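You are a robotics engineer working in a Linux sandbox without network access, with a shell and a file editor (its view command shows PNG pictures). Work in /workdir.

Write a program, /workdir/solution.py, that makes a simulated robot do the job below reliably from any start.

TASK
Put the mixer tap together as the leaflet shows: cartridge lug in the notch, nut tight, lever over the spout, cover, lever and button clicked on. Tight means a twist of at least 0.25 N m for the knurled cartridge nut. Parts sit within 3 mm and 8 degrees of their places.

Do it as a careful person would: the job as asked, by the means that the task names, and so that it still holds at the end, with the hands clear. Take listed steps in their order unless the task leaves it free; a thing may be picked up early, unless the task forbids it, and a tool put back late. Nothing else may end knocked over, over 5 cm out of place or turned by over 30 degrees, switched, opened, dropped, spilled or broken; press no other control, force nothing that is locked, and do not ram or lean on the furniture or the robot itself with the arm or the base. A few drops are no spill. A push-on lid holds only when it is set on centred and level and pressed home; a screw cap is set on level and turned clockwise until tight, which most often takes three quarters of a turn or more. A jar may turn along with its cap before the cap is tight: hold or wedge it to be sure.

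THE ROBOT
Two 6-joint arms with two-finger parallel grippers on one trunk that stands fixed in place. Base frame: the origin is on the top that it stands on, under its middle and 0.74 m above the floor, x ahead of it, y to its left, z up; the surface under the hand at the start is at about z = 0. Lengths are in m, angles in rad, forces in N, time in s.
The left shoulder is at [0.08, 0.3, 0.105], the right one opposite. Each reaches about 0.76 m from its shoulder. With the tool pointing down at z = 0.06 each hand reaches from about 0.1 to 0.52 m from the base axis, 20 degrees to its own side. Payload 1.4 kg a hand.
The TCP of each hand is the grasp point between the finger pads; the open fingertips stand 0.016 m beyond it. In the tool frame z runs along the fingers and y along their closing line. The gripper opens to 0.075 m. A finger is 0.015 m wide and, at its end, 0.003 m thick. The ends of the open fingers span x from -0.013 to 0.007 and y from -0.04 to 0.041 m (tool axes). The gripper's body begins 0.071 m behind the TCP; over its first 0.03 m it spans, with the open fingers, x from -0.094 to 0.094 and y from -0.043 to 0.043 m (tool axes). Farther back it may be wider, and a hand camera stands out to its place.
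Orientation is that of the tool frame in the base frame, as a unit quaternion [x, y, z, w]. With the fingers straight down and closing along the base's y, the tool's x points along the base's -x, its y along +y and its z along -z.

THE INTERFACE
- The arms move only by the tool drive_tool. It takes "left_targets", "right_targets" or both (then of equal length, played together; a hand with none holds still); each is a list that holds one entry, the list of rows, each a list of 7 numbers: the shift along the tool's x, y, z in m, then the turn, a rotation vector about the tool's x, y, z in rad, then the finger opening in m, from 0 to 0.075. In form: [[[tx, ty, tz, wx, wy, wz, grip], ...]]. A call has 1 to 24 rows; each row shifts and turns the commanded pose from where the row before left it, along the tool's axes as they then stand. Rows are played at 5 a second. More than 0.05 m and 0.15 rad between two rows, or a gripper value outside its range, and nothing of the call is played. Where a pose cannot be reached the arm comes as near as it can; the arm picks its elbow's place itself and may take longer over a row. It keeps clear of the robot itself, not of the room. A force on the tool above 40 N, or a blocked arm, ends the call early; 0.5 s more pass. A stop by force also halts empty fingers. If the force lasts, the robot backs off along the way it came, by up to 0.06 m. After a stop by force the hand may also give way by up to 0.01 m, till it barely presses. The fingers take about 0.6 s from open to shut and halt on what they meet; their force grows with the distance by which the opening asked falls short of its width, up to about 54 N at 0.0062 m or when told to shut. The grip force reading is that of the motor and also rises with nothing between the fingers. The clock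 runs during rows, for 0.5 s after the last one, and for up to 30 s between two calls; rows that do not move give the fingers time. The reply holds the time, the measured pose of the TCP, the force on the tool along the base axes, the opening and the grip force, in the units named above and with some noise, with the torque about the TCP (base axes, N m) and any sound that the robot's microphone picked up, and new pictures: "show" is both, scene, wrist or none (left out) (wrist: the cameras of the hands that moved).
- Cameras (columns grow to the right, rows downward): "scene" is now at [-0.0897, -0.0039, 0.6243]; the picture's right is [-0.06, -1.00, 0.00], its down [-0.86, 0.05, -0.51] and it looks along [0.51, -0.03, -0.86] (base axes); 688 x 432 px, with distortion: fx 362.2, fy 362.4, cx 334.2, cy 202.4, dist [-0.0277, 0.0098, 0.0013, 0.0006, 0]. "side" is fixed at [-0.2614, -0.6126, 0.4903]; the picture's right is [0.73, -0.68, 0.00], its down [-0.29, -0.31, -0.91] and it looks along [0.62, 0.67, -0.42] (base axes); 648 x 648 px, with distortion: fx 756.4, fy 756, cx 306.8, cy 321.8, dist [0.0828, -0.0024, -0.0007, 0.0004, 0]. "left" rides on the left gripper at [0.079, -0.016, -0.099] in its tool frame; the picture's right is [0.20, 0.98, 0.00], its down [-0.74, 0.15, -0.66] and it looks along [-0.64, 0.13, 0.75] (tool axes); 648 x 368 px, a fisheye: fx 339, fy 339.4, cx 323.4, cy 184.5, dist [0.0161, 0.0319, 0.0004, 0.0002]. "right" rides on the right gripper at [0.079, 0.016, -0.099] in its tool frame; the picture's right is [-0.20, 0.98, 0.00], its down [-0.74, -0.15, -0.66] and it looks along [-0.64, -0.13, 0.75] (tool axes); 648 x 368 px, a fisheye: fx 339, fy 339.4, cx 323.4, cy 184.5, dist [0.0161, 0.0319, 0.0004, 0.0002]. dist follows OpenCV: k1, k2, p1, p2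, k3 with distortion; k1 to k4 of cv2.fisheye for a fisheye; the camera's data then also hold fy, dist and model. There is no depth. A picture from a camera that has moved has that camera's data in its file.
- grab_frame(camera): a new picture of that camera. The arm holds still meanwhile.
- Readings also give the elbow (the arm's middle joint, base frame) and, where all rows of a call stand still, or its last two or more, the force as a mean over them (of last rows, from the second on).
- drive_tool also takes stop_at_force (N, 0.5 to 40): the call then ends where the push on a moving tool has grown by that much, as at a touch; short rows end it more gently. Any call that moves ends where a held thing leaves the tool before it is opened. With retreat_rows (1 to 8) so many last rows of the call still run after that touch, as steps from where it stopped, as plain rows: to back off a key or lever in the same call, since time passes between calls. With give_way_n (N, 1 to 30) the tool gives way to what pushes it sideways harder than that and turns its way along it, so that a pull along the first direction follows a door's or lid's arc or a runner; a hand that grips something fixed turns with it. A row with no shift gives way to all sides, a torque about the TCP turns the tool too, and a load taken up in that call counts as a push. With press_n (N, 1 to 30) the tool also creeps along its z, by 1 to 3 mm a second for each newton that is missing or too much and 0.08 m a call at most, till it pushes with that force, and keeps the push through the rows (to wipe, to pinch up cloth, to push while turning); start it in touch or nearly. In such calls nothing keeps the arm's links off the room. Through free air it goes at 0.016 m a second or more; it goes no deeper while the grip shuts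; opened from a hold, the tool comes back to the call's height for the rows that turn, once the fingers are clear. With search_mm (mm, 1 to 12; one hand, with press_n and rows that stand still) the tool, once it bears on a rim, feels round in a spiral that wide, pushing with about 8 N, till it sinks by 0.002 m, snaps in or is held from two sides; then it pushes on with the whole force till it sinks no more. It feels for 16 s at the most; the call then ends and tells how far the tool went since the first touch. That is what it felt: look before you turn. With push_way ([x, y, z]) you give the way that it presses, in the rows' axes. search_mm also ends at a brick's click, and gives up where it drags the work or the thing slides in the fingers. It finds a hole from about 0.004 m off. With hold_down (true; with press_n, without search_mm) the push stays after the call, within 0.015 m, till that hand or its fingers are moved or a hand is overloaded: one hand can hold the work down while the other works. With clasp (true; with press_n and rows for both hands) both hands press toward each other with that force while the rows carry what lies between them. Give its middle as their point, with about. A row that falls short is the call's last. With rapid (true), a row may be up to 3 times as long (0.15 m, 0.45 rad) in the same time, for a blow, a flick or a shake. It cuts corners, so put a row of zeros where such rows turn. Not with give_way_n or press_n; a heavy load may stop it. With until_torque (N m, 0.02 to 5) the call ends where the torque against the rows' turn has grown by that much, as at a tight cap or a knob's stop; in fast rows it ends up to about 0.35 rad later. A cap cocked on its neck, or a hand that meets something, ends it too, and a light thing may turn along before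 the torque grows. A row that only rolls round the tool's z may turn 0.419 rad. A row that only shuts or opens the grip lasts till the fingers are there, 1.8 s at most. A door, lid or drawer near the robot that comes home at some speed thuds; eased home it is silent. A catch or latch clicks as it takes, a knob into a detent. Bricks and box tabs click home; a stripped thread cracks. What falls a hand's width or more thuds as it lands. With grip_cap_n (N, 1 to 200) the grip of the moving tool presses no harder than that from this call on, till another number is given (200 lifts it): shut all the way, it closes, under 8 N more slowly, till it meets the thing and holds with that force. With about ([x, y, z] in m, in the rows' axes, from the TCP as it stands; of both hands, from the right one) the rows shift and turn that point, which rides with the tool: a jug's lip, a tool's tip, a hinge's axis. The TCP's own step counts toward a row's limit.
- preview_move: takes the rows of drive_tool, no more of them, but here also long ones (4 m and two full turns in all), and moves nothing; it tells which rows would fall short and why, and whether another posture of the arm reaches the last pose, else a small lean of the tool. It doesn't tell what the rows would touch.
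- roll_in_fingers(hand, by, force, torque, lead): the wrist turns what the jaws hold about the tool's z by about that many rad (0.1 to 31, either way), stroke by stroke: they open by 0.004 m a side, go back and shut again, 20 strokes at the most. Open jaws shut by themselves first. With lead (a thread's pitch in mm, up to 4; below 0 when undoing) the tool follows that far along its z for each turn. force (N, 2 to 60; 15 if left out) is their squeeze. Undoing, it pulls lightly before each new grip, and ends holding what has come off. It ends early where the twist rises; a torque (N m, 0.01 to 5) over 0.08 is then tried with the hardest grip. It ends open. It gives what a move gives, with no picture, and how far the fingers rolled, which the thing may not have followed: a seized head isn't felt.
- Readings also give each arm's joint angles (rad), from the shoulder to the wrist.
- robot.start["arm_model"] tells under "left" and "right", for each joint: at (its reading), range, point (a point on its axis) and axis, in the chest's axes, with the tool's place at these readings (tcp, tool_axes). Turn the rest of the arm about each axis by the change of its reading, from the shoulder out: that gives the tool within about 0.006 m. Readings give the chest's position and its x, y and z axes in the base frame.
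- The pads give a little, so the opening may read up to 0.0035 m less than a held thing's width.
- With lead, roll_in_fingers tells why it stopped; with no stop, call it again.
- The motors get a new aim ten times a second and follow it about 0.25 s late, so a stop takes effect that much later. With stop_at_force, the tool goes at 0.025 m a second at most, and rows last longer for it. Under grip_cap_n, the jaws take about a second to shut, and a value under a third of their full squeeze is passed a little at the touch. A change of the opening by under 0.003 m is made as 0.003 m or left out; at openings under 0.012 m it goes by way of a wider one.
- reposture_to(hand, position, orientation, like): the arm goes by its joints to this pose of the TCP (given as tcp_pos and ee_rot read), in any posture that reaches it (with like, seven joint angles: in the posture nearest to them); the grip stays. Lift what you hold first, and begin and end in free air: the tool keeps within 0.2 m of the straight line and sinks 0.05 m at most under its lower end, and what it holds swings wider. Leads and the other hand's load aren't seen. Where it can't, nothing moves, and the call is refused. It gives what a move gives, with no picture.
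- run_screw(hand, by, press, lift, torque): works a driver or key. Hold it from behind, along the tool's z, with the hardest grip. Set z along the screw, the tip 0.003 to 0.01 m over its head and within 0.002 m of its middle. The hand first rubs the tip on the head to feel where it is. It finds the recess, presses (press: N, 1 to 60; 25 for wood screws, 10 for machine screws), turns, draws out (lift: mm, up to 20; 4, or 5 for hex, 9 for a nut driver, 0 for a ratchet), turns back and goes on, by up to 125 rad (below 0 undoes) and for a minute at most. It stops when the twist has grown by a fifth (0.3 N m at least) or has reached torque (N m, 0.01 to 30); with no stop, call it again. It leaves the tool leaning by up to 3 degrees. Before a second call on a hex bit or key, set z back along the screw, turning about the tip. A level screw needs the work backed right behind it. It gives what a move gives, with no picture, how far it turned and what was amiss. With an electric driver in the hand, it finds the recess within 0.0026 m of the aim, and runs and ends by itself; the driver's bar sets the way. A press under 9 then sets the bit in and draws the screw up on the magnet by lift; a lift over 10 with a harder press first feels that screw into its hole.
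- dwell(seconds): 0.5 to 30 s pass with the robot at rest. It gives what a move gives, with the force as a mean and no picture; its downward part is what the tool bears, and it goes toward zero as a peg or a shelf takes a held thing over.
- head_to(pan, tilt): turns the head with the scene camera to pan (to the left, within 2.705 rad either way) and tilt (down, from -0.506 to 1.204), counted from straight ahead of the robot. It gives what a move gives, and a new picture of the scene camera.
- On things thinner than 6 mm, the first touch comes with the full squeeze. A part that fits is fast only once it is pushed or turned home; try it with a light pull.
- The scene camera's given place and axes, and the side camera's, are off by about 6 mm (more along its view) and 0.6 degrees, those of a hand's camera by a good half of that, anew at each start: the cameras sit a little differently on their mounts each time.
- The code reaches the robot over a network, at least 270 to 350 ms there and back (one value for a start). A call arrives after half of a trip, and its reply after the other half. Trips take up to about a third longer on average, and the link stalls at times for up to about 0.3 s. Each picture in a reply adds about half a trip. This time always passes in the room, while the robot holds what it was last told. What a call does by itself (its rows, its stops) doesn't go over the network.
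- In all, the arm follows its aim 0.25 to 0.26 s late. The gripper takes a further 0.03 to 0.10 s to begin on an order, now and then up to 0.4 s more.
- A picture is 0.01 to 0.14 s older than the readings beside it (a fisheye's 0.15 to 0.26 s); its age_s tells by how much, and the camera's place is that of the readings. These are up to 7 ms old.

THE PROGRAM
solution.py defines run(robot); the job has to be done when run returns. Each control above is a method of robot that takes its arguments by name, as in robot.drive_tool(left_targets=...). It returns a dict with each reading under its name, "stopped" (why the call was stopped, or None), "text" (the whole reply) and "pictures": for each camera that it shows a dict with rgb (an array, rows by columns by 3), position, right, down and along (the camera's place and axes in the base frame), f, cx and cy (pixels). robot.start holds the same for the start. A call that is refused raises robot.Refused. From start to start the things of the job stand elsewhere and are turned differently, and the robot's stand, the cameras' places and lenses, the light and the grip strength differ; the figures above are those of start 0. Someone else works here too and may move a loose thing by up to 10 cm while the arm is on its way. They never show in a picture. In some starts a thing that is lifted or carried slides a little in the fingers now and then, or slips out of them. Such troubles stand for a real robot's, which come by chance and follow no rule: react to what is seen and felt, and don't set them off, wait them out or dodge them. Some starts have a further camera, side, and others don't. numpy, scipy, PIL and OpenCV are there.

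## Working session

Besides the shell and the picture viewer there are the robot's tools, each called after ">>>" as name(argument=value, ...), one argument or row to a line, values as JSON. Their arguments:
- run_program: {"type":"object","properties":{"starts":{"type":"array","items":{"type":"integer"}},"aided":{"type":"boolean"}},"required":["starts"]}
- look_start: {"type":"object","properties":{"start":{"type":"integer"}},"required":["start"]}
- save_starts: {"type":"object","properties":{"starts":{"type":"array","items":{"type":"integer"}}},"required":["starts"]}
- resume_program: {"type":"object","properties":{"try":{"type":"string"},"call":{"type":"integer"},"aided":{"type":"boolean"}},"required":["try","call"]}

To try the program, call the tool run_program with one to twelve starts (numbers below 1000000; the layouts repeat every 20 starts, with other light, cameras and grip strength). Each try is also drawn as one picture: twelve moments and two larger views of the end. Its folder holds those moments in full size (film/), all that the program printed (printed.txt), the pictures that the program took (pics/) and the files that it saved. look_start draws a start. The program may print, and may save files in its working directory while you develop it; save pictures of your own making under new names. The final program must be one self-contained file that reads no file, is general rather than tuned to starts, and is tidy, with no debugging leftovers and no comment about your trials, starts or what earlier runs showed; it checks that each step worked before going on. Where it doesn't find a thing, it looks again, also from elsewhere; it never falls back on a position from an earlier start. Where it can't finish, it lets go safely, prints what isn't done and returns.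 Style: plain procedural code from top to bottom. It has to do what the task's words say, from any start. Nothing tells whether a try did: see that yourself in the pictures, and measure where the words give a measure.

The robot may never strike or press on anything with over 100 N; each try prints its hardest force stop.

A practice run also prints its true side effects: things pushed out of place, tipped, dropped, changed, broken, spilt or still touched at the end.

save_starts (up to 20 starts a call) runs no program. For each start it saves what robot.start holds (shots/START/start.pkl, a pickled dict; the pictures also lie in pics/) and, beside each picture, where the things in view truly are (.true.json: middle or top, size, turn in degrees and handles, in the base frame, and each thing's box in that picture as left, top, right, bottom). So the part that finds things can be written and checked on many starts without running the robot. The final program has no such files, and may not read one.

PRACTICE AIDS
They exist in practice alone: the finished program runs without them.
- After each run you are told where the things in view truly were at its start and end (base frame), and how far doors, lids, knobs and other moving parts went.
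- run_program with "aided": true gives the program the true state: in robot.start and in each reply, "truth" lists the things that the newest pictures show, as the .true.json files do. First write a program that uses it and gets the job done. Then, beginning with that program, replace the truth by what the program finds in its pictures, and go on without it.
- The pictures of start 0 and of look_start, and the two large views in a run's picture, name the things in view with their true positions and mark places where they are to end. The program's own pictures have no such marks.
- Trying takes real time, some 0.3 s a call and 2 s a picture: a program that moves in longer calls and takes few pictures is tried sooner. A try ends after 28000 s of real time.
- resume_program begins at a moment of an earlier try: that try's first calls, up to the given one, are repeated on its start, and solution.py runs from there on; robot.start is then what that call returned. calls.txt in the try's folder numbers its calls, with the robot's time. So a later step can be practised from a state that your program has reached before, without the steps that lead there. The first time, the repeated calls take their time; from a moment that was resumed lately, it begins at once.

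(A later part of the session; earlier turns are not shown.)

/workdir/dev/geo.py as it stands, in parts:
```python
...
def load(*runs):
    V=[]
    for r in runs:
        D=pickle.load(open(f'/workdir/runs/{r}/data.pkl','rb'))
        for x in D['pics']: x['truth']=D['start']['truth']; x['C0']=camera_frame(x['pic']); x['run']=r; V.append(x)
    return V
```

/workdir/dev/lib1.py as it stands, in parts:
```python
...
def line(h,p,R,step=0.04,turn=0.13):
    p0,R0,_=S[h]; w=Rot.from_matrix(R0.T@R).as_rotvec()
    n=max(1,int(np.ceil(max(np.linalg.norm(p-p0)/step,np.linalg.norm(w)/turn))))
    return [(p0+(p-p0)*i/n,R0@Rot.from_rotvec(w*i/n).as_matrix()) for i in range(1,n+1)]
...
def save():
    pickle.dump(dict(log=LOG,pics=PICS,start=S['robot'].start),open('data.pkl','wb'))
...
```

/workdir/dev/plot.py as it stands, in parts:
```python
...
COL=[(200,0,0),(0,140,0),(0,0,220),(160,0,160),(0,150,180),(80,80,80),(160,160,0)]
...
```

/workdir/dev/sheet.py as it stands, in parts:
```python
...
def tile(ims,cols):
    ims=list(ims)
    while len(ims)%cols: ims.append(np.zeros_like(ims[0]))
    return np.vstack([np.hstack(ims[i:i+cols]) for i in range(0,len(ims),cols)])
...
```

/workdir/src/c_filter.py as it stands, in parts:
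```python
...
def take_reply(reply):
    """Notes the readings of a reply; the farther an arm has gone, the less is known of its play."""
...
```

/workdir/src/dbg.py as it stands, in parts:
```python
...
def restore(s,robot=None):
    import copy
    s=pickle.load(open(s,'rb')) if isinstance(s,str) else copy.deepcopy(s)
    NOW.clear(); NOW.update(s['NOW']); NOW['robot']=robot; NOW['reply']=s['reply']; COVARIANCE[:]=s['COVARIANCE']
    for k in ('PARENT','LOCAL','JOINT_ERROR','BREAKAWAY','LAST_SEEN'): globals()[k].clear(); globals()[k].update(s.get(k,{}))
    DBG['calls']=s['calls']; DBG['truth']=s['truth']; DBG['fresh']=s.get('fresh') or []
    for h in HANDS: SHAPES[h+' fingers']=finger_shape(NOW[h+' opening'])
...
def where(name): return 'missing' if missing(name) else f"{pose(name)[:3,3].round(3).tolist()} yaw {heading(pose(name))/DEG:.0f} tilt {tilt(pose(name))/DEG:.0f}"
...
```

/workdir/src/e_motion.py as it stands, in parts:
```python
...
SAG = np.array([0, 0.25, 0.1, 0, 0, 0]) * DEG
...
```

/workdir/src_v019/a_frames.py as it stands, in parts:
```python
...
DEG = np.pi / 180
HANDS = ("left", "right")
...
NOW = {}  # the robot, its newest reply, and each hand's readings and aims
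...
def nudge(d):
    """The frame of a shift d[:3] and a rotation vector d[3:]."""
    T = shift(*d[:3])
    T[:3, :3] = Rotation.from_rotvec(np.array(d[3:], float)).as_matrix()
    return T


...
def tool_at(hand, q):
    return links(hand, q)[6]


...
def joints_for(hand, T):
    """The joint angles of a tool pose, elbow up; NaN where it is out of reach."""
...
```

```bash
cd /workdir; cat src/g_steps.py
```

```text
# ---------------------------------------------------------------- looking about

def park(hand):
    if np.abs(true_joints(hand) - PARKED[hand]).max() > 0.1:
        travel(hand, PARKED[hand], 0 if held_by(hand) else 0.075)


def free_hand_near(spot):
    hand = HANDS[int(spot[1] < 0)]
    return other_hand(hand) if held_by(hand) else hand


def view(hand, spot, away=0.28, worth=None):
    """Takes a hand's camera to a viewpoint on a spot, by default one high up and unlike the last. Gives the picture."""
    def fresh(way, q):
        return way[2] + min(1.5, *(np.linalg.norm(q - before) for before in NOW[hand + " views"][-4:]))

    park(other_hand(hand))
    NOW[hand + " views"].append(viewing_joints(hand, spot, away, worth or fresh))
    travel(hand, NOW[hand + " views"][-1], 0.075, 0.035)
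    return photograph(hand)


def find_trays_and_tap():
    """Looks with the scene camera; where that is not enough, with the arms out of the way and the head turned."""
    robot = NOW["robot"]
    look("scene")
    for pan in (0, 0.3, -0.3):
        if not any(map(missing, (*TRAYS, "tap"))):
            return
        for hand in HANDS:
            park(hand)
        picture = robot.head_to(pan=pan, tilt=0.95)["pictures"]["scene"]
        place_scene_camera(picture)
        look("scene", picture=picture)
    if "leaflet" not in NOW:
        raise Trouble("the trays are not to be seen")


def calibrate():
    """Learns the errors of each arm from a few unlike views of its tray and of the tap."""
    find_trays_and_tap()
    for hand in HANDS:
        while len(NOW[hand + " views"]) < 4:
            name = "tap" if len(NOW[hand + " views"]) == 2 and not missing("tap") else hand + " tray"
            picture = view(hand, pose(name)[:3, 3])
            fit(picture, hand + " camera", [hand + " fingers"])
            look(hand, picture=picture)


def survey(needed):
    """Makes sure where everything is. What is missing is sought from new viewpoints, first where it was last seen."""
    find_trays_and_tap()
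    middle = np.array([NOW["leaflet"][0] - 0.17, NOW["leaflet"][1]])
    for attempt in range(9):
        lost = [name for name in ("tap", *PARTS) if PARENT[name] is None and missing(name)]
        if not lost:
            return
        spot = middle + [0, (0.25, -0.25, 0)[attempt % 3]]
        if attempt < 3 and lost[0] in LAST_SEEN:
            spot = LAST_SEEN[lost[0]]
        elif attempt < 3 and lost[0] in PARTS:
            spot = middle + [0, 0.25 if lost[0] in PARTS[:3] else -0.25]
        hand = free_hand_near(spot)
        look(hand, picture=view(hand, (*spot, 0.02)))
    for name in ("tap", needed):
        if missing(name):
            raise Trouble(f"the {name} is not to be found")


def find_lug():
    """Looks at the cartridge from one side after another till its black lug shows against the white."""
    angles, sides = np.arange(0, 360, 5) * DEG, []
    outward = np.c_[-np.cos(angles), -np.sin(angles), 0 * angles]

    def new_side(way, q):
        return min(np.linalg.norm(way - side) for side in sides or [(0, np.sign(spot[1]), 0)]) - abs(way[2] - 0.7)

    for _ in range(6):
        spot = put(pose("cartridge"), np.array([0, 0, 0.02]))
        hand = free_hand_near(spot)
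        picture = view(hand, spot, 0.2, new_side)
        look(hand, "cartridge", picture)
        points, seen = outward * 0.0176 + [0, 0, 0.019], relative("cartridge", hand + " camera")
        way = inv(seen)[:3, 3] - points
        facing = np.sum(outward * way, 1) > 0.3 * np.linalg.norm(way, axis=1)
        facing &= unhidden(hand + " camera", "cartridge", put(pose("cartridge"), points))
        light = colours(picture, project(picture, put(seen, points))[None], 0.7)[0].mean(1)
        dark = facing & (light < 0.4 * np.median(light[facing]) if facing.any() else False)
        if dark.sum() >= 3:
            turned = np.angle(np.exp(1j * angles[dark]).sum())
            believe("cartridge", PARENT["cartridge"], LOCAL["cartridge"] @ turn(2, turned), spread(5, 0.5, 0.5, 6))
            return look(hand, "cartridge", picture)
        towards = pose(hand + " camera")[:3, 3] - spot
        sides.append(towards / np.linalg.norm(towards))
    raise Trouble("the cartridge's lug is not to be seen")


# ---------------------------------------------------------------- handling a part

def rise(hand, height=0.045):
    glide(hand, shift(z=height) @ pose(hand), 0.012)


def reach_for(name, hand, grip):
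    """Brings the open fingers round a part from above."""
    def tool(height):
        return shift(z=height) @ pose(name) @ grip

    needed = PARENT[name] or name
    park(other_hand(hand))
    travel(hand, joints_for(hand, tool(0.045)), open_for(name, 0.026))
    look(hand, needed)
    if missing(name) or ease_to_take(hand, name, tool(0), surroundings(hand, skip=(name,), alone=True)) < -0.3:
        raise Trouble(f"there is no room to grip the {name}")
    glide(hand, tool(0))
    look(hand, needed)
    settle(hand, tool(0), within=1.0 * MM, rounds=4)


def fetch(name):
    """Picks a part up with a grip that leads to the tap, or else to a stopover."""
    if name == "cartridge":
        find_lug()
    _, hand, grip = choose_grip(name, pose(name), goals_on_tap(name))
    if hand is None:
        _, hand, grip = choose_grip(name, pose(name), stopovers(name) or goals_on_tap(name))
    if hand is None:
        raise Trouble(f"the {name} is out of reach")
    reach_for(name, hand, grip)
    set_grip(hand, 0, grip_cap_n=float(SQUEEZE[name]))
    if abs(NOW[hand + " opening"] - WIDTH[name] + 0.001) > 0.004:
        raise Trouble(f"the fingers missed the {name}")
    rehang(name, hand)
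    NOW["clicked"] = None
    LOCAL[name] = shift(y=-put(LOCAL[name], np.array([0, 0, TIPS[name] + 0.005]))[1]) @ LOCAL[name]
    loosen(name, spread(0.7, 0.4, 1.2, 1.5))
    rise(hand)
    look(hand)


def move_to(name, goal, within, rounds):
    """Creeps until a held part has this pose."""
    settle(PARENT[name], goal, LOCAL[name], within, rounds)


def tool_for(name, goal):
    return goal @ inv(LOCAL[name])


def let_go(name, parent, local, covariance):
    """Opens the fingers and draws them up."""
    hand = PARENT[name]
    believe(name, parent, local, covariance)
    set_grip(hand, open_for(name, 0.01))
    rise(hand)


def set_down(name, goals):
    """Stands a held part on a tray."""
    hand = PARENT[name]
    comfort, goal = best_goal(hand, name, inv(LOCAL[name]), goals, surroundings(hand, alone=True))
    if comfort < -0.25:
        raise Trouble(f"there is no place to put the {name} down")
    park(other_hand(hand))
    travel(hand, joints_for(hand, tool_for(name, shift(z=0.045) @ goal)))
    look(hand)
    move_to(name, shift(z=0.045) @ goal, 1.0 * MM, 4)
    glide(hand, tool_for(name, shift(z=0.003) @ goal))
    move_to(name, goal, 1.0 * MM, 4)
    let_go(name, None, goal, spread(2, 0.3, 0.2, 3))
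    look(hand, name)


# ---------------------------------------------------------------- fitting a part to the tap

#                  seal, cartridge, nut, cover, lever, button, rod
NARROWS = by_part([], [], [120], [131], [], [], [])  # heights short of a further narrow rim
TOUCH = by_part(108.5, 102.5, 107.5, 101, 138, 163, 58)  # the height down to which a part goes without a push
CLICKING = ("cover", "lever", "button")
NUT_PITCH, NUT_TRAVEL = 1.5 * MM, 4.5 * MM


def over_seat(name, height):
    """The pose of a held part over its place, with its foot at this height. A round one keeps its yaw."""
    T = pose("tap") @ seat(name, height)
    return T if name in KEYED else T @ turn(2, heading(pose(name)) - heading(T))


def height_on_tap(name):
    return relative(name, "tap")[2, 3]


def line_up(name, height):
    """Brings a held part exactly over its place."""
    glide(PARENT[name], tool_for(name, over_seat(name, height)), 0.005)
    move_to(name, over_seat(name, height), 1.0 * MM, 3)
    look(PARENT[name], "tap")
    move_to(name, over_seat(name, height), 0.5 * MM, 6)


def lower(name):
    """Creeps down with a held part. Where it catches on a rim, it looks again and feels about with a light push."""
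    hand, top = PARENT[name], height_on_tap(name)
    for height in np.linspace(top, TOUCH[name], int((top - TOUCH[name]) / 0.003) + 2)[1:]:
        move_to(name, over_seat(name, height), 0.7 * MM, 2)
        if height_on_tap(name) > height + 0.003:
            look(hand, "tap")
            move_to(name, over_seat(name, height), 0.7 * MM, 2)
        for radius in (1 * MM, 2 * MM, 3 * MM):
            if height_on_tap(name) > height + 0.003:
                goal = over_seat(name, height_on_tap(name))
                circle = [shift(radius * np.cos(a), radius * np.sin(a)) @ goal for a in np.arange(11) * np.pi / 4]
                bear(hand, [tool_for(name, T) for T in circle + [goal]], goal[:3, 3], 4)
        if height_on_tap(name) > height + 0.003:
            raise Trouble(f"the {name} catches on the way in")


def push_home(name, forces, twists=(0, 0)):
    """Pushes a held part down ever harder, turning it by these degrees, till it clicks. Then it eases off, lest the
    arm spring forward when the fingers open."""
    hand, goal = PARENT[name], over_seat(name, height_on_tap(name))
    tools = [tool_for(name, goal @ turn(2, angle * DEG)) for angle in twists]
    try:
        for force in forces:
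            bear(hand, tools, goal[:3, 3], force)
            if NOW.get("clicked") == name:
                break
    finally:
        bear(hand, tools[-1:], goal[:3, 3], force / 2, hold=0)
        bear(hand, tools[-1:], goal[:3, 3], 0)


def sits_right(name, height):
    miss = np.abs(twist(inv(seat(name, height)) @ relative(name, "tap")))
    return miss[:3].max() < 0.0025 and tilt(LOCAL[name]) < 6 * DEG and (name not in KEYED or miss[5] < 7 * DEG)


def confirm(name, hand, height):
    """Sees that a part which has been let go sits at its place, from further viewpoints if need be."""
    for attempt in range(4):
        picture = view(hand, put(pose(name), np.array([0, 0, TIPS[name]])), 0.22) if attempt else photograph(hand)
        found = look(hand, picture=picture)
        if missing("tap"):
            survey(name)
        elif share(found.get(name, [])) > FOUND:
            if not sits_right(name, height):
                raise Trouble(f"the {name} does not sit right")
            return
    lose(name)
    raise Trouble(f"the {name} is not on the tap")


def fit_part(name):
    """Brings a part from wherever it is to its place on the tap."""
    survey(name)
    if PARENT[name] == "tap" and sits_right(name, SEAT[name]) and (name not in CLICKING or NOW.get("clicked") == name):
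        return confirm(name, free_hand_near(pose("tap")[:3, 3]), SEAT[name])
    if PARENT[name] not in HANDS:
        fetch(name)
    hand = PARENT[name]
    comfort, goal = best_goal(hand, name, inv(LOCAL[name]), goals_on_tap(name), surroundings(hand, alone=True))
    if comfort < -0.25:
        set_down(name, stopovers(name) or goals_on_tap(name))
        raise Trouble(f"no grip on the {name} leads to the tap")
    park(other_hand(hand))
    travel(hand, joints_for(hand, tool_for(name, shift(z=RIM[name] + 0.02 - RELEASE[name]) @ goal)))
    look(hand, "tap")
    for height in (RIM[name] + 0.003, *NARROWS[name]):
        line_up(name, height)
    lower(name)
    if name == "cartridge":
        push_home(name, (8,), (0, 3, 5, 2, -2, -3, 0))
        if height_on_tap(name) > SEAT[name] + 0.005:
            push_home(name, (8,), (0, 3, 6, 9, 12, 6, 0, -3, -6, -9, -4, 0))
        push_home(name, (18, 22), (0, 3, 5, 2, -2, -3, 0))
    if name in CLICKING:
        push_home(name, range(10, 41, 5))
        if NOW.get("clicked") != name:
            raise Trouble(f"the {name} does not click")
    let_go(name, "tap", seat(name, SEAT[name]), spread(1, 3, 1.5, 4))
    confirm(name, hand, SEAT[name])


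def twist_on_tap(hand):
    """The torque about the tap's axis that holds the hand back from turning clockwise."""
    reply, arm = NOW["reply"], pose(hand)[:3, 3] - pose("tap")[:3, 3]
    return reply[hand + "_ft_torque"][2] + np.cross(arm, reply[hand + "_wrist_force"])[2]


def nut_seat():
    """The pose of the nut on the tap, as far down as it has been screwed."""
    return seat("nut", SEAT["nut"] - min(NUT_PITCH * NOW["nut turned"] / (2 * np.pi), NUT_TRAVEL))


def nut_tool(yaw, lean):
    return shift(*(pose("tap") @ nut_seat())[:3, 3]) @ grip_frame("nut", yaw, lean)


def longest_stroke():
    """The hand, the lean and the first and last yaw of the longest stroke that an arm can make round the nut."""
    yaws, best = np.arange(150, -151, -5) * DEG, (0, None)
    for hand in HANDS:
        around = surroundings(hand, skip=("nut", "cartridge"), alone=True)
        for lean in np.arange(15, 46, 5) * DEG:
            start = 0
            for i, yaw in enumerate(yaws):
                if ease(hand, nut_tool(yaw, lean), -0.004, 0.066, around) < 0.05:
                    start = i + 1
                elif yaws[start] - yaw - 2 * lean + 2 > best[0]:
                    best = yaws[start] - yaw - 2 * lean + 2, (hand, lean, yaws[start], yaw)
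    if best[1] is None or best[1][2] - best[1][3] < 0.5:
        raise Trouble("no arm has room to turn the nut")
    return best[1]


def screw_nut():
    """Runs the nut down in strokes of the whole arm about the tap's axis, the last of it in short steps till it is tight."""
    def hand_yaw():
        return heading(pose(hand) @ inv(grip_frame("nut", 0, lean)))

    def sweep(to):
        return [nut_tool(yaw, lean) for yaw in np.linspace(hand_yaw(), to, int(abs(hand_yaw() - to) / 0.13) + 2)]

    def regrip(yaw):
        play(hand, [rest(hand)], 0.066)
        if NOW.pop(hand + " stopped", False):
            restate_aim(hand)
        follow(hand, [joints_for(hand, T) for T in sweep(yaw)[1:]])
        look(hand, "tap")
        settle(hand, nut_tool(yaw, lean), within=1.5 * MM, rounds=4)
        set_grip(hand, 0, grip_cap_n=200)
        if abs(NOW[hand + " opening"] - WIDTH["nut"]) > 0.004:
            raise Trouble("the fingers missed the nut")
        return hand_yaw()

    survey("nut")
    NOW.setdefault("nut turned", 0.0)
    hand, lean, first, last = longest_stroke()
    around = surroundings(hand, skip=("nut",), alone=True)
    tool = max((nut_tool(yaw, lean) for yaw in np.linspace(first, last, 9)), key=lambda T: ease_to_take(hand, "nut", T, around))
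    reach_for("nut", hand, inv(pose("nut")) @ tool)
    axis, free_run = pose("tap")[:3, 3], 2 * np.pi * (NUT_TRAVEL / NUT_PITCH - 0.25)
    running, tight = True, False
    while not tight:
        if NOW["nut turned"] > 2 * free_run:
            raise Trouble("the nut does not get tight")
        believe("nut", "tap", nut_seat(), spread(0.5, 1.5, 0.5, 1))
        yaw = start = regrip(first)
        if running and NOW["nut turned"] < free_run - 0.3:
            try:
                bear(hand, sweep(max(last, yaw - free_run + NOW["nut turned"])), axis, 1.5, hold=0, until_torque=0.6)
            except Trouble:
                running = False
        else:
            twists = []
            while yaw > last + 0.1 and not tight:
                growth = twists[-1] - min(np.median(twists[:5]), 0.2) if twists else 0.1
                tight, step = growth > 0.45, (7 if growth < 0.1 else 1.5) * DEG
                if not tight:
                    bear(hand, [nut_tool(yaw, lean), nut_tool(yaw - step, lean)], axis, 1.5, hold=0)
                    yaw -= step
                    twists.append(twist_on_tap(hand))
        NOW["nut turned"] += start - hand_yaw()
    play(hand, [rest(hand)])
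    play(hand, [rest(hand)] * 2, 0.066)
    believe("nut", "tap", seat("nut", SEAT["nut"] - NUT_TRAVEL), spread(1, 3, 1.5, 4))
    loosen("tap", spread(0.5, 0, 0, 1))
    rise(hand)
    confirm("nut", hand, SEAT["nut"] - NUT_TRAVEL)


# ---------------------------------------------------------------- the job

def back_off():
    """Takes the hands up from whatever they are at."""
    for hand in HANDS:
        room = clearance(hand, true_joints(hand), NOW[hand + " opening"], surroundings(hand), load_of(hand))
        if room.min() < 0.03:
            play(hand, [rest(hand)] * 2)
            if not held_by(hand):
                set_grip(hand, NOW[hand + " opening"] + 0.014)
            rise(hand)


def persist(step, *arguments):
    """Tries a step till it works out, each time from where things then are."""
    for attempt in range(8):
        try:
            if attempt:
                back_off()
            return step(*arguments)
        except (Trouble, NOW["robot"].Refused) as trouble:
            last = trouble
    raise Trouble(last)


def clear_hands():
    for hand in HANDS:
        name = held_by(hand)
        if name:
            set_down(name, [T for spot in free_spots(name) for T in turned_every_way(spot)])
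        park(hand)


def run(robot):
    begin(robot)
    to_do = list(PARTS)
    try:
        persist(calibrate)
        for name in PARTS:
            persist(fit_part, name)
            if name == "nut":
                persist(screw_nut)
            to_do.remove(name)
    except Trouble as trouble:
        print(f"Not done: {', '.join(to_do)}, since {trouble}.")
    try:
        persist(clear_hands)
    except Trouble as trouble:
        print(f"The hands are not clear, since {trouble}.")
```

```bash
cd /workdir; cat src/dbg.py; cat dev/env.py dev/ed.py dev/mont.py dev/plan1.py dev/show.sh dev/calls.py; ls dev runs | head -150
```

```text
# ================================================================ DEV ONLY
import pickle, time, os, functools, traceback
np.set_printoptions(precision=2, suppress=True, linewidth=220)
TRUE_NAME={'tap':'tap body','seal':'seal plate','cartridge':'tap cartridge','rod':'waste rod','nut':'knurled cartridge nut','cover':'dome cover','lever':'tap lever','button':'lever button','left tray':'green cartridge tray','right tray':'green lever tray'}
DBG=dict(calls=0,truth={},log=[],pics=0,t0=time.time(),draw=True,save=True,file=None,depth=0)
def say(*a,loud=False):
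    s=' '.join(map(str,a))
    if DBG['file']: DBG['file'].write(f"c{DBG['calls']} "+'  '*DBG['depth']+s+'\n'); DBG['file'].flush()
    if loud or DBG.get('loud'): print(f"c{DBG['calls']}",s)
def true_pose(name,truth=None):
    t=(truth or DBG['truth'])[TRUE_NAME[name]]; yaw=np.radians(t['yaw']-90); c=np.array(t['centre']); c[2]=t['foot_top_z'][0]
    return upright(*c,yaw)@shift({'tap':-0.0243,'lever':-0.0325,'cartridge':0.0015}.get(name,0))
class Spy:
    def __init__(s,robot): s.r=robot; s.start=robot.start; s.Refused=robot.Refused; s.note(robot.start)
    def note(s,r):
        DBG['fresh']=[t['name'] for t in r.get('truth') or []]
        for t in r.get('truth') or []: DBG['truth'][t['name']]=t
    def __getattr__(s,n):
        def f(**k):
            try: r=getattr(s.r,n)(**k)
            except s.Refused as e: say('REFUSED',n,str(e)[:200],loud=True); raise
            DBG['calls']+=1; s.note(r)
            extra=[l for l in r['text'].split('\n') if l.strip() and not l.startswith(('left_','right_','chest','head','time_s')) and 'joints allow' not in l]
            if extra and n not in('grab_frame','head_to'): say('!',n,' | '.join(extra)[:260],loud=not('snap' in extra[0] or 'torque grew' in extra[0]))
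            DBG['log'].append(dict(n=n,call=DBG['calls'],k=k,r={a:b for a,b in r.items() if a!='pictures'},aim={h:NOW.get(h+' aim') for h in HANDS}))
            return r
        return f
def state():
    import copy
    return copy.deepcopy(dict(NOW={k:v for k,v in NOW.items() if k not in('robot','reply')},COVARIANCE=COVARIANCE,PARENT=PARENT,LOCAL=LOCAL,JOINT_ERROR=JOINT_ERROR,BREAKAWAY=BREAKAWAY,LAST_SEEN=LAST_SEEN,calls=DBG['calls'],truth=DBG['truth'],fresh=DBG.get('fresh'),reply={k:v for k,v in NOW['reply'].items() if k!='pictures'}))
def checkpoint(tag):
    if not DBG['save']: return
    pickle.dump(state(),open(f'cp_{DBG["calls"]}.pkl','wb')); pickle.dump(DBG['log'],open('log.pkl','wb'))
    say(f"== {tag}: sim {NOW['reply']['time_s']:.0f}s real {time.time()-DBG['t0']:.0f}s cpu {time.process_time():.0f}s pics {DBG['pics']}",loud=tag=='end')
def restore(s,robot=None):
    import copy
    s=pickle.load(open(s,'rb')) if isinstance(s,str) else copy.deepcopy(s)
    NOW.clear(); NOW.update(s['NOW']); NOW['robot']=robot; NOW['reply']=s['reply']; COVARIANCE[:]=s['COVARIANCE']
    for k in ('PARENT','LOCAL','JOINT_ERROR','BREAKAWAY','LAST_SEEN'): globals()[k].clear(); globals()[k].update(s.get(k,{}))
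    DBG['calls']=s['calls']; DBG['truth']=s['truth']; DBG['fresh']=s.get('fresh') or []
    for h in HANDS: SHAPES[h+' fingers']=finger_shape(NOW[h+' opening'])
def drawing(picture,camera,names,scale=1.5):
    im=cv2.resize(picture['rgb'][:,:,::-1],None,fx=scale,fy=scale,interpolation=cv2.INTER_CUBIC)
    for n in names:
        if missing(n): continue
        seen=relative(n,camera+' camera'); rows=visible_edges(picture,camera+' camera',n,seen)
        for u in project(picture,put(seen,rows[:,:3])): cv2.circle(im,tuple((((u+0.5)*scale-0.5)*16).astype(int).tolist()),14,(255,0,255),-1,cv2.LINE_AA,4)
    return im[::-1,::-1].copy() if camera in HANDS else im
def mmdeg(d): return np.r_[d[:3]/MM,d[3:]/DEG]
def sds(C): return mmdeg(np.sqrt(np.abs(np.diag(C))))
def err(name):
    if name not in TRUE_NAME or TRUE_NAME[name] not in DBG.get('fresh',()) or missing(name): return ''
    T=true_pose(name); P=pose(name)
    return f" e{((P-T)[:3,3]/MM).round(1)}"+(f" y{wrap(heading(P)-heading(T))/DEG:.0f}" if name in(*KEYED,'tap') else '')+f" t{tilt(P)/DEG:.0f}/{DBG['truth'][TRUE_NAME[name]]['tilt']}"
def where(name): return 'missing' if missing(name) else f"{pose(name)[:3,3].round(3).tolist()} yaw {heading(pose(name))/DEG:.0f} tilt {tilt(pose(name))/DEG:.0f}"
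def from_truth(robot):
    for n in TRUE_NAME:
        T=true_pose(n)
        if 'tray' in n: T=upright(*T[:2,3],0)
        believe(n,None,T,spread(1,0.2,0.1,1) if n not in PARTS else spread(1,0.3,0.2,2))
    believe('rod stand',None,LOCAL['rod'].copy(),spread(1,0.3,0.2,2)); NOW["leaflet"]=(pose(TRAYS[0])+pose(TRAYS[1]))[:2,3]/2+[0.147,0]
def rel(name):
    d=mmdeg(twist(relative(name,'tap'))); h=PARENT[name] if PARENT[name] in HANDS else 'left'; r=NOW['reply']
    return f"rel {d[:3].round(1)} tilt {tilt(relative(name,'tap'))/DEG:.1f} yaw {heading(relative(name,'tap'))/DEG:.1f} F {r.get(h+'_wrist_force')} w {r.get(h+'_gripper_width')}"
def around(name):
    def deco(g):
        f=globals()[name]; globals()[name]=lambda *a,**k: g(f,*a,**k)
    return deco
@around('look')
def _(f,camera,needed=None,picture=None):
    picture=picture or photograph(camera); k=DBG['pics']; DBG['pics']+=1; before=state(); out={}; t=time.process_time()
    if DBG['save']:
        os.makedirs('dbg',exist_ok=True)
        pickle.dump(dict(state=before,camera=camera,needed=needed,picture={a:b for a,b in picture.items() if isinstance(a,str)}),open(f'dbg/{k:03d}.pkl','wb'))
    try: out=f(camera,needed,picture); return out
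    finally:
        if DBG['save']: cv2.imwrite(f'dbg/{k:03d}.jpg',drawing(picture,camera,THINGS))
        say(f'pic {k} {camera} {time.process_time()-t:.1f}s:','|'.join(f'{n[:7]} {share(s):.2f}/{len(s)}{err(n) if n in(needed,DBG.get("part")) else ""}' for n,s in out.items()))
@around('search')
def _(f,picture,camera,name):
    f(picture,camera,name)
    if not missing(name): say('found',name,where(name),err(name),loud=name in LAST_SEEN)
@around('lose')
def _(f,name): say('LOSE',name,where(name),'pic',DBG['pics']-1,loud=True); f(name)
@around('track')
def _(f,picture,camera,name):
    before=LOCAL[name]; out=f(picture,camera,name); d=mmdeg(twist(LOCAL[name]@inv(before))); d[:3]=(LOCAL[name]-before)[:3,3]/MM
    if np.abs(d[:3]).max()>2 or np.abs(d[3:]).max()>3 or share(out.get(name,[]))<FOUND: say('SLID',name,d.round(1),f'{share(out.get(name,[])):.2f} pic',DBG['pics']-1,loud=True)
    if TRUE_NAME[name] in DBG.get('fresh',()):
        t=DBG['truth'][TRUE_NAME[name]]; e=(pose(name)-true_pose(name))[:3,3]/MM
        if np.abs(e).max()>3 or abs(t['tilt']-tilt(pose(name))/DEG)>3.5: say('BADFIT',name,err(name),'pic',DBG['pics']-1,loud=True)
    return out
def _step(n):
    @around(n)
    def _(f,*a,**k):
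        if n in('fit_part','screw_nut','calibrate','clear_hands'): DBG['part']=a[0] if a else 'nut'; checkpoint(n+str(a))
        say(n,*[x for x in a if isinstance(x,(str,float,int))]); DBG['depth']+=1
        try: out=f(*a,**k)
        except Trouble as e:
            if DBG['depth']==1: say('TROUBLE',n,*a[:1],e,loud=True)
            raise
        finally: DBG['depth']-=1
        if n in('line_up','lower','push_home','confirm'): say('->',rel(a[0]))
        if n=='find_lug': say('->',where('cartridge'))
        if n=='screw_nut': say('nut turns',round(NOW['nut turned']/2/np.pi,2),'twist',DBG.get('twist'),loud=True)
        return out
for n in('fit_part','screw_nut','calibrate','clear_hands','fetch','find_lug','set_down','line_up','lower','push_home','confirm','back_off'): _step(n)
@around('reach_for')
def _(f,name,hand,grip):
    T=pose(name)@grip; say('grip',name,hand,f'lean {np.arccos(-T[2,2])/DEG:.0f} yaw {np.arctan2(-T[1,0],-T[0,0])/DEG:.0f}'); f(name,hand,grip)
@around('longest_stroke')
def _(f): o=f(); say('stroke',o[0],np.array(o[1:])/DEG); return o
@around('bear')
def _(f,hand,tools,spot,force,**k):
    try: return f(hand,tools,spot,force,**k)
    finally:
        if held_by(hand): say('bear',force,len(tools),rel(held_by(hand)))
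        else: DBG['twist']=round(twist_on_tap(hand),2); say('turn',len(tools),f"{NOW['nut turned']/2/np.pi:.2f}",f'yaw {heading(pose(hand)@DOWN)/DEG:.1f} twist',DBG['twist'])
@around('run')
def _(f,robot):
    DBG['file']=open('log.txt','w')
    try: (globals().get('main') or f)(Spy(robot))
    finally: checkpoint('end')
import glob,sys
sys.path.insert(0,'/workdir/dev')
exec(''.join(open(f).read() for f in sorted(glob.glob('/workdir/src/[a-z]_*.py')))+open('/workdir/src/dbg.py').read())
from sheet import tile
DBG['save']=False
class Fake:
    Refused=KeyError
    def __init__(s,n):
        import json
        s.start=pickle.load(open(f'/workdir/shots/{n}/start.pkl','rb'))
        s.start['truth']=[t for c in('left','right','side','scene') for t in json.load(open(f'/workdir/shots/{n}/pics/000_{c}.true.json'))['things']]
def fresh(n):
    NOW.clear(); COVARIANCE[:]=0; PARENT.clear(); LOCAL.clear(); LAST_SEEN.clear(); DBG['truth']={}
    for k in JOINT_ERROR: JOINT_ERROR[k][:]=0
    r=Spy(Fake(n)); begin(r); return r
def sub(path,old,new):
    path='/workdir/src/'+path; s=open(path).read(); assert s.count(old)==1,(path,old,s.count(old)); open(path,'w').write(s.replace(old,new))
def span(path,start,end,new):
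    path='/workdir/src/'+path; s=open(path).read(); a=s.index(start); b=s.index(end,a) if end else len(s); open(path,'w').write(s[:a]+new+s[b:])
import sys,cv2,numpy as np
from sheet import tile
run=sys.argv[1]; ks=[int(k) for k in sys.argv[2].split(',')]; ims=[]
for k in ks:
    im=cv2.imread(f'/workdir/runs/{run}/dbg/{k:03d}.jpg'); h,w=im.shape[:2]; im=im[h-552:,w//2-300:w//2+300] if h==552 else im[:552,w//2-300:w//2+300]
    im=cv2.resize(im,(480,442),interpolation=cv2.INTER_AREA); cv2.putText(im,str(k),(5,20),0,0.7,(0,255,255),2); ims.append(im)
cv2.imwrite('/workdir/pics/m.png',tile(ims,3))
exec(open("/workdir/dev/env.py").read())
def desc(name,place,hand,grip):
    T=place@grip; return f"{hand[0]}{np.arccos(-T[2,2])/DEG:.0f}"
for n in map(int,sys.argv[1].split(',')):
    r=fresh(n); from_truth(r); t=time.time(); line=f'{n}: '
    for h in HANDS: NOW[h+' joints']=PARKED[h].copy()
    for name in PARTS:
        w,hand,grip=choose_grip(name,pose(name),goals_on_tap(name))
        if hand is None:
            S=stopovers(name); w2,hand,grip=choose_grip(name,pose(name),S); line+=f'[stop {len(S)} {w2:.2f} '
            c,goal=best_goal(hand,name,grip,S,surroundings(hand,skip=(name,),alone=True)); line+=f'{desc(name,pose(name),hand,grip)} to {goal[:2,3]} {heading(goal)/DEG:.0f}] '
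            believe(name,None,goal,0); w,hand,grip=choose_grip(name,pose(name),goals_on_tap(name))
        line+=f'{name[:3]} {desc(name,pose(name),hand,grip)} {w:.2f} | '
        if name=="rod":
            c,goal=best_goal(hand,name,grip,goals_on_tap(name),surroundings(hand,skip=(name,),alone=True)); x,y,_=(inv(pose("tap")@seat(name,0))@goal@grip@LOCAL[hand+" camera"])[:3,3]; line+=f"bearing {np.arctan2(y,x)/DEG:.0f} ease {c:.2f} "
        believe(name,'tap',seat(name,SEAT[name]),0)
        if name=='nut':
            NOW['nut turned']=0; o=longest_stroke(); line+=f'stroke {o[0][0]}{o[1]/DEG:.0f} {(o[2]-o[3])/DEG:.0f} | '
    print(line,f'{time.time()-t:.0f}s',flush=True)
show () 
{ 
    awk -v a=$2 -v b=$3 '{c=substr($1,2)+0} c>=a&&c<=b' runs/$1/log.txt | sed 's/left tr [0-9./]*|\?//; s/right t [0-9./]*|\?//' | cut -c1-210;
    echo
}
exec(open("/workdir/dev/env.py").read())
run,a,b,hand=sys.argv[1],int(sys.argv[2]),int(sys.argv[3]),sys.argv[4]
log=pickle.load(open(f'/workdir/runs/{run}/log.pkl','rb'))
pk={}
for f in sorted(glob.glob(f'/workdir/runs/{run}/dbg/*.pkl')):
    k=int(f[-7:-4]); 
    s=pickle.load(open(f,'rb'))['state']
    if s['calls']>b+5: break
    if s['calls']>=a-30: pk[s['calls']]=s
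restore(pk[max([c for c in pk if c<=a] or [min(pk)])])
for e in log:
    if a<=e['call']<=b and 'time_s' in e['r']:
        if e['call']-1 in pk: restore(pk[e['call']-1])
        r=e['r']; take_reply(r); q=NOW[hand+' joints']; rows=e['k'].get(hand+'_targets',[[]])[0]
        cl=clearance(hand,true_joints(hand),NOW[hand+' opening'],surroundings(hand),None)
        print(e['call'],e['n'][:5],len(rows),f"t{r['time_s']:.0f}",(q/DEG).round(1),'tcp',(pose(hand)[:3,3]*1000).round(1),'F',r[hand+'_wrist_force'],'w',r[hand+'_gripper_width'],'g',r[hand+'_grasp_force'],'cl',round(cl.min()*1000),cl.argmin(),{k:v for k,v in e['k'].items() if 'targets' not in k and k not in('position','like','orientation')} or '')
dev:
ba.pkl
ba.py
calls.py
cams.pkl
cams.py
cams.txt
det1.py
det2.py
det3.py
det4.py
det5.py
det6.py
e1.py
e2.py
e3.py
ed.py
env.py
fing.py
geo.json
geo.py
guard.npz
kerr.py
kerr2.py
kin.py
lib0.py
lib1.py
mont.py
plan1.py
plot.py
refilter.py
reg.py
reg2.py
reg3.py
reg4.py
reg5.py
replay.py
sheet.py
show.sh
t.py
t1.py
t2.py
t3.py
t4.py
vis0.py

runs:
002_start1
003_start0
004_start0
005_start0
006_start0
007_start0
008_start0
009_start2
010_start2
011_start2
012_start2
013_start2
014_start2
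015_start2
016_start12
016_start2
016_start27
016_start36
016_start5
016_start8
017_start0
017_start16
017_start2
017_start9
018_start0
018_start16
018_start2
018_start9
019_start0
019_start16
019_start2
019_start9
020_start0
020_start16
020_start2
020_start3
021_start0
021_start16
021_start2
021_start3
022_start0
023_start41
023_start44
023_start45
023_start46
023_start47
023_start48
023_start49
023_start50
023_start51
023_start52
023_start53
023_start54
024_start0
024_start1
024_start2
024_start3
```

View /workdir/start0/pics/000_scene.png

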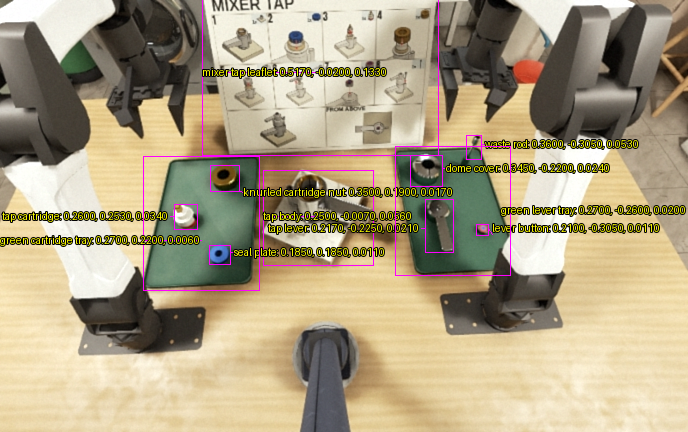

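```bash
cd /workdir; ls runs/023_start47 runs/023_start47/film; . dev/show.sh; grep -n "TROUBLE\|LOSE\|SLID\|BADFIT\|!" runs/023_start47/log.txt | head -30; cat dev/t2.py
```

```text
runs/023_start47:
calls.txt
cp_0.pkl
cp_119.pkl
cp_150.pkl
cp_178.pkl
cp_18.pkl
cp_208.pkl
cp_238.pkl
cp_267.pkl
cp_268.pkl
cp_48.pkl
cp_64.pkl
cp_91.pkl
dbg
film
film.png
log.pkl
log.txt
pics
printed.txt
solution.py

runs/023_start47/film:
00_0s.png
01_44s.png
02_83s.png
03_116s.png
04_163s.png
05_232s.png
06_351s.png
07_464s.png
08_596s.png
09_668s.png
10_775s.png
11_879s.png
11:c6   LOSE tap [0.407, -0.155, 0.0] yaw 90 tilt 0 pic 2
51:c64   ! drive_tool heard: thud | stopped in row 6 (left hand): the held thing left the tool; the commanded pose is now the measured one
52:c64   LOSE cartridge [0.381, 0.023, 0.143] yaw 94 tilt 2 pic 19
53:c64   TROUBLE fit_part cartridge the cartridge slipped out of the fingers
67:c91   TROUBLE fit_part cartridge the cartridge is not to be found
81:c119   TROUBLE fit_part cartridge the cartridge is not to be found
95:c150   TROUBLE fit_part cartridge the cartridge is not to be found
109:c178   TROUBLE fit_part cartridge the cartridge is not to be found
123:c208   TROUBLE fit_part cartridge the cartridge is not to be found
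137:c238   TROUBLE fit_part cartridge the cartridge is not to be found
151:c267   TROUBLE fit_part cartridge the cartridge is not to be found
exec(open("/workdir/dev/env.py").read())
run,a,b,hand=sys.argv[1],int(sys.argv[2]),int(sys.argv[3]),sys.argv[4]
log=pickle.load(open(f'/workdir/runs/{run}/log.pkl','rb'))
cp=max(c for c in (int(f.split('_')[-1][:-4]) for f in glob.glob(f'/workdir/runs/{run}/cp_*.pkl')) if c<=a)
restore(f'/workdir/runs/{run}/cp_{cp}.pkl')
def near(A,B):
    D=np.linalg.norm(A[:,None,:3]-B[:,:3],axis=2)-A[:,3:]-B[:,3]; i,j=np.unravel_index(D.argmin(),D.shape); return round(D.min()*1000),i,j
for e in log:
    if a<=e['call']<=b and 'time_s' in e['r']:
        r=e['r']; take_reply(r); q=NOW[hand+' joints']; B=arm_balls(hand,q,NOW[hand+' opening']); o=other_hand(hand); O=arm_balls(o,NOW[o+' joints'],0.075)
        print(e['call'],e['n'][:5],(q/DEG).round(0),'self',near(B[14:],B[:6]),'pole',near(B,POLE),'other',near(B,O),'tcp',pose(hand)[:3,3].round(3).tolist(),'cam',B[16,:3].round(3).tolist(),'OUT' if 'out of reach' in r['text'] else '')
```

View /workdir/runs/023_start47/film/11_879s.png

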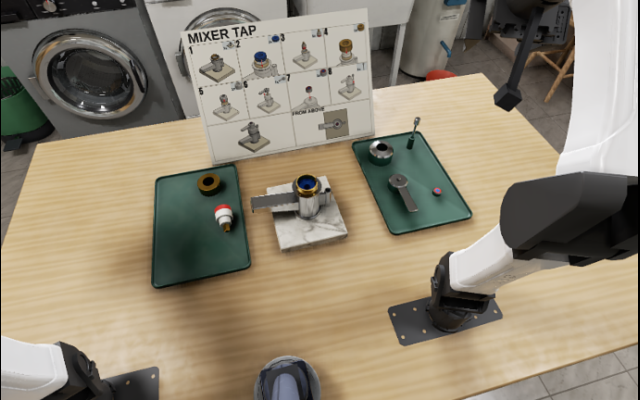

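```bash
cd /workdir; . dev/show.sh; show 023_start47 48 70; python3 dev/calls.py 023_start47 56 65 left; show 023_start49 0 2000 | grep -B6 -A3 "left the tool"; show 023_start51 0 2000 | grep -B6 -A6 "left the tool"
```

```text
c48     pic 13 right 0.2s: tap 0.73/215|seal 0.81/30 e[ 0.5  0.4 -0.9] t0/0|cartrid 0.76/124|nut 0.83/76|cover 0.77/135|lever 0.68/17
c48   -> rel [-0.4 -0.4 83.1] tilt 0.5 yaw -0.0 F [0.0, -0.2, 0.3] w 0.075
c48 == fit_part('cartridge',): sim 115s real 175s cpu 22s pics 14
c48 fit_part cartridge
c49   pic 14 scene 0.2s: tap 0.79/307|seal 0.74/26|cartrid 0.81/119 e[ 0.7  1.7 -0. ] y0 t0/0|nut 0.83/76|cover 0.80/136|lever 0.76/142|rod 0.80/16
c49   fetch cartridge
c49     find_lug
c52       pic 15 left 0.1s: cartrid 0.74/124 e[ 1.   1.7 -0.1] y0 t0/0|nut 0.77/76
c52       pic 16 left 0.1s: cartrid 0.75/125 e[ 1.3  1.9 -0.3] y-2 t1/0|nut 0.77/76
c52     -> [0.361, 0.156, 0.005] yaw 88 tilt 1
c52     grip cartridge left lean 30 yaw -82
c55     pic 17 left 0.2s: tap 0.65/83|cartrid 0.78/104 e[ 1.4  1.2 -0. ] y-2 t0/0|nut 0.82/74|cover 0.73/126|rod 0.68/66
c57     pic 18 left 0.2s: tap 0.60/62|cartrid 0.72/113 e[1.4 0.7 0.1] y-2 t0/0|nut 0.82/42|cover 0.71/126|rod 0.66/66
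c63     pic 19 left 0.3s: tap 0.68/135|nut 0.81/76|cover 0.77/37|lever 0.70/20|cartrid 0.77/89 e[ 1.2 -0.8  0.4] y-2 t1/0
c64   ! drive_tool heard: thud | stopped in row 6 (left hand): the held thing left the tool; the commanded pose is now the measured one
c64   LOSE cartridge [0.381, 0.023, 0.143] yaw 94 tilt 2 pic 19
c64   TROUBLE fit_part cartridge the cartridge slipped out of the fingers
c64 back_off
c64 == fit_part('cartridge',): sim 148s real 216s cpu 25s pics 20
c64 fit_part cartridge
c65   pic 20 scene 0.3s: tap 0.80/307|seal 0.52/27|nut 0.78/76|cover 0.80/139|lever 0.78/142|button 0.73/65|rod 0.82/64
c68   pic 21 left 2.2s: tap 0.75/224|nut 0.77/43|cover 0.79/134|lever 0.74/132|button 0.73/65|rod 0.77/66
c70   pic 22 left 1.5s: tap 0.72/159|nut 0.78/68|cover 0.75/40

56 drive 9 t136 [-19.9   2.5 118.7  39.5 -26.1 -60.4] tcp [358.6 157.8  52.7] F [-0.4, -0.1, -0.3] w 0.0501 g 0.1 cl 7 7 
58 drive 2 t138 [-19.3   3.1 118.5  39.  -26.6 -60.9] tcp [362.5 158.2  51.9] F [1.6, -0.1, 0.4] w 0.0501 g 0.1 cl 7 7 
59 drive 2 t139 [-19.6   3.  119.2  39.3 -26.2 -60.6] tcp [358.2 160.8  48.8] F [-0.8, 0.1, -1.8] w 0.0501 g 0.0 cl 4 7 
60 drive 2 t140 [-19.6   2.9 118.7  39.  -26.6 -60.8] tcp [361.5 158.5  51.9] F [0.8, -0.3, -0.1] w 0.0501 g 0.1 cl 8 7 
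61 drive 2 t143 [-19.5   2.9 118.7  39.  -26.7 -60.8] tcp [361.3 158.2  52. ] F [1.4, -0.8, 0.4] w 0.0227 g 25.9 cl -5 7 {'grip_cap_n': 30.0}
62 drive 6 t145 [-19.4   1.1 110.6  49.3 -26.7 -60.9] tcp [360.5 158.3  94.4] F [-0.1, 0.5, 0.2] w 0.0227 g 26.3 cl 16 7 
64 drive 13 t148 [-39.2  17.   70.7  63.1 -15.9 -35.2] tcp [377.9  26.  189.4] F [0.6, -0.1, -0.1] w 0.0 g 0.0 cl 89 4 
c406 fit_part lever
c407   pic 50 scene 0.1s: tap 0.72/199|cover 0.71/82|lever 0.76/142 e[ 0.9 -0.5 -0.1] y0 t0/0|button 0.74/65|rod 0.81/64
c407   fetch lever
c407     grip lever left lean 35 yaw -30
c411     pic 51 left 0.1s: tap 0.74/28|lever 0.68/83 e[ 0.9 -0.5 -0.1] y0 t0/0|button 0.78/27|rod 0.72/66
c413     pic 52 left 0.1s: tap 0.59/37|lever 0.64/118 e[ 0.9 -0.5 -0.1] y0 t0/0|button 0.80/61|rod 0.55/62
c419     ! drive_tool stopped in row 6 (left hand): the held thing left the tool; the commanded pose is now the measured one
c419     LOSE lever [0.251, -0.226, 0.054] yaw -180 tilt 1 pic 52
c419   TROUBLE fit_part lever the lever slipped out of the fingers
c419 back_off
c52       pic 15 left 0.2s: cartrid 0.78/124 e[0.3 0.3 0.1] y-1 t0/0|nut 0.83/55
c52       pic 16 left 0.2s: cartrid 0.79/124 e[ 0.3  1.2 -0.4] y-1 t1/0|nut 0.83/55
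c52     -> [0.26, 0.256, 0.005] yaw 89 tilt 1
c52     grip cartridge left lean 19 yaw -121
c55     pic 17 left 0.2s: tap 0.59/71|cartrid 0.76/113 e[-0.2 -0.2 -0. ] y-0 t0/0|nut 0.84/76|cover 0.63/12
c57     pic 18 left 0.2s: tap 0.57/52|cartrid 0.78/113 e[-0.3 -0.6 -0.1] y-0 t0/0|nut 0.83/76
c63     ! drive_tool stopped in row 6 (left hand): the held thing left the tool; the commanded pose is now the measured one
c63   TROUBLE fit_part cartridge the left arm was stopped (stopped in row 6 (left hand): the held thing left the tool; the commanded pose is now the measured one)
c63 back_off
c63 == fit_part('cartridge',): sim 151s real 210s cpu 23s pics 19
c63 fit_part cartridge
c64   pic 19 scene 0.2s: tap 0.76/298|seal 0.73/27|nut 0.84/76|cover 0.80/143|lever 0.77/142|button 0.76/65|rod 0.80/64
c66   LOSE cartridge [0.284, 0.002, 0.134] yaw -140 tilt 1 pic 19
c66   TROUBLE fit_part cartridge the cartridge slipped out of the fingers
```

```bash
cd /workdir; cat > dev/kick1.py <<'EOF'
exec(open("/workdir/dev/env.py").read())
out=[]
for d in sorted(glob.glob('/workdir/runs/023_start*')):
    log=pickle.load(open(d+'/log.pkl','rb')); restore(d+'/cp_0.pkl'); s=int(d.split('start')[1])
    prev={h:None for h in HANDS}; lastmove={h:np.zeros(6) for h in HANDS}; lastkick={h:False for h in HANDS}
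    for e in log:
        if 'time_s' not in e['r']: continue
        before={h:NOW[h+' joints'].copy() for h in HANDS}; Fb={h:NOW['reply'][h+'_wrist_force'] for h in HANDS}
        take_reply(e['r'])
        for h in HANDS:
            rows=e['k'].get(h+'_targets',[[]])[0]
            dq=NOW[h+' joints']-before[h]
            iskick=False
            if len(rows)==2 and prev[h] is not None and not e['r']['stopped'] and np.abs(rows[0][:6]).max()>1e-3 and 'until_torque' not in e['k']:
                p=joints_for(h,tool_at(h,prev[h])@nudge(rows[0][:6])); a=p-(before[h]-SAG); w=e['aim'][h]-(before[h]-SAG)
                if np.abs(w).max()<0.91*DEG and np.abs(a).max()>0.7*DEG:
                    iskick=True
                    out.append(np.r_[s,e['call'],h=='right',lastkick[h],a/DEG,w/DEG,dq/DEG,before[h]/DEG,lastmove[h],(prev[h]-(before[h]-SAG))/DEG,Fb[h],e['r'][h+'_wrist_force'],e['r'][h+'_gripper_width']])
            if len(rows): lastkick[h]=iskick
            lastmove[h]=np.where(np.abs(dq)>0.05*DEG,np.sign(dq),lastmove[h])
            prev[h]=None if e['r']['stopped'] else e['aim'][h]
np.save('/workdir/dev/kicks.npy',np.array(out)); print(len(out))
EOF
python3 dev/kick1.py; cat dev/plot.py | head -30; python3 -c "import matplotlib" 
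```

```text
1752
import cv2,numpy as np
COL=[(200,0,0),(0,140,0),(0,0,220),(160,0,160),(0,150,180),(80,80,80),(160,160,0)]
def plot(xs,ys,title='',w=480,h=300,dots=True):
    im=np.full((h,w,3),255,np.uint8); ys=[np.array(y,float) for y in ys]
    xs=[np.array(x,float) for x in xs] if isinstance(xs,list) and np.ndim(xs[0]) else [np.array(xs,float)]*len(ys)
    x0,x1=min(np.nanmin(x) for x in xs),max(np.nanmax(x) for x in xs); y0,y1=min(np.nanmin(y) for y in ys),max(np.nanmax(y) for y in ys)
    f=lambda x,y:(int(50+(x-x0)/(x1-x0+1e-12)*(w-60)),int(h-20-(y-y0)/(y1-y0+1e-12)*(h-40)))
    for t in np.linspace(0,1,5):
        y=y0+t*(y1-y0); x=x0+t*(x1-x0); cv2.line(im,f(x0,y),f(x1,y),(225,)*3); cv2.line(im,f(x,y0),f(x,y1),(225,)*3)
        cv2.putText(im,f'{y:.3g}',(0,f(x0,y)[1]+4),0,0.4,(0,0,0)); cv2.putText(im,f'{x:.3g}',(f(x,y0)[0]-20,h-4),0,0.4,(0,0,0))
    for k,(x,y) in enumerate(zip(xs,ys)):
        P=[f(a,b) for a,b in zip(x,y) if np.isfinite(a+b)]
        cv2.polylines(im,[np.array(P)],False,COL[k%7],1,cv2.LINE_AA)
        if dots:
            for p in P: cv2.circle(im,p,2,COL[k%7],-1)
    cv2.putText(im,title,(60,13),0,0.5,(0,0,0)); return imTraceback (most recent call last):
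  File "<string>", line 1, in <module>
    import matplotlib
ModuleNotFoundError: No module named 'matplotlib'
```

```bash
cd /workdir; cat >> dev/plot.py <<'EOF'

def scatter(x,y,c=None,title='',w=460,h=330,xr=None,yr=None):
    im=np.full((h,w,3),255,np.uint8); x=np.array(x,float); y=np.array(y,float); c=np.zeros(len(x),int) if c is None else np.array(c).astype(int)
    x0,x1=xr or (x.min(),x.max()); y0,y1=yr or (y.min(),y.max())
    f=lambda x,y:(int(50+(x-x0)/(x1-x0+1e-12)*(w-60)),int(h-20-(y-y0)/(y1-y0+1e-12)*(h-40)))
    for t in np.linspace(0,1,5):
        Y=y0+t*(y1-y0); X=x0+t*(x1-x0); cv2.line(im,f(x0,Y),f(x1,Y),(225,)*3); cv2.line(im,f(X,y0),f(X,y1),(225,)*3)
        cv2.putText(im,f'{Y:.3g}',(0,f(x0,Y)[1]+4),0,0.4,(0,0,0)); cv2.putText(im,f'{X:.3g}',(f(X,y0)[0]-20,h-4),0,0.4,(0,0,0))
    for a,b,k in zip(x,y,c): cv2.circle(im,f(a,b),1,COL[k%7],-1)
    cv2.putText(im,title,(60,13),0,0.5,(0,0,0)); return im
EOF
cat > dev/kick2.py <<'EOF'
import numpy as np,cv2,sys
sys.path.insert(0,'/workdir/dev')
from plot import *; from sheet import tile
K=np.load('/workdir/dev/kicks.npy'); a,w,dq,q,last,pa=(K[:,4+6*i:10+6*i] for i in range(6))
ims=[]
for j in range(6):
    m=np.abs(a[:,j])>0.3
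    x=np.sign(a[m,j])*(np.abs(a[m,j])-[0.5,1,1,1,1,1][j])
    ims.append(scatter(x,dq[m,j],2*(last[m,j]*a[m,j]<0),f'J{j} dq vs a-1; red=reversal',xr=(-2.4,2.4),yr=(-1.6,1.6)))
cv2.imwrite('/workdir/pics/m.png',tile(ims,3))
EOF
python3 dev/kick2.py
```

```text
(no output)
```

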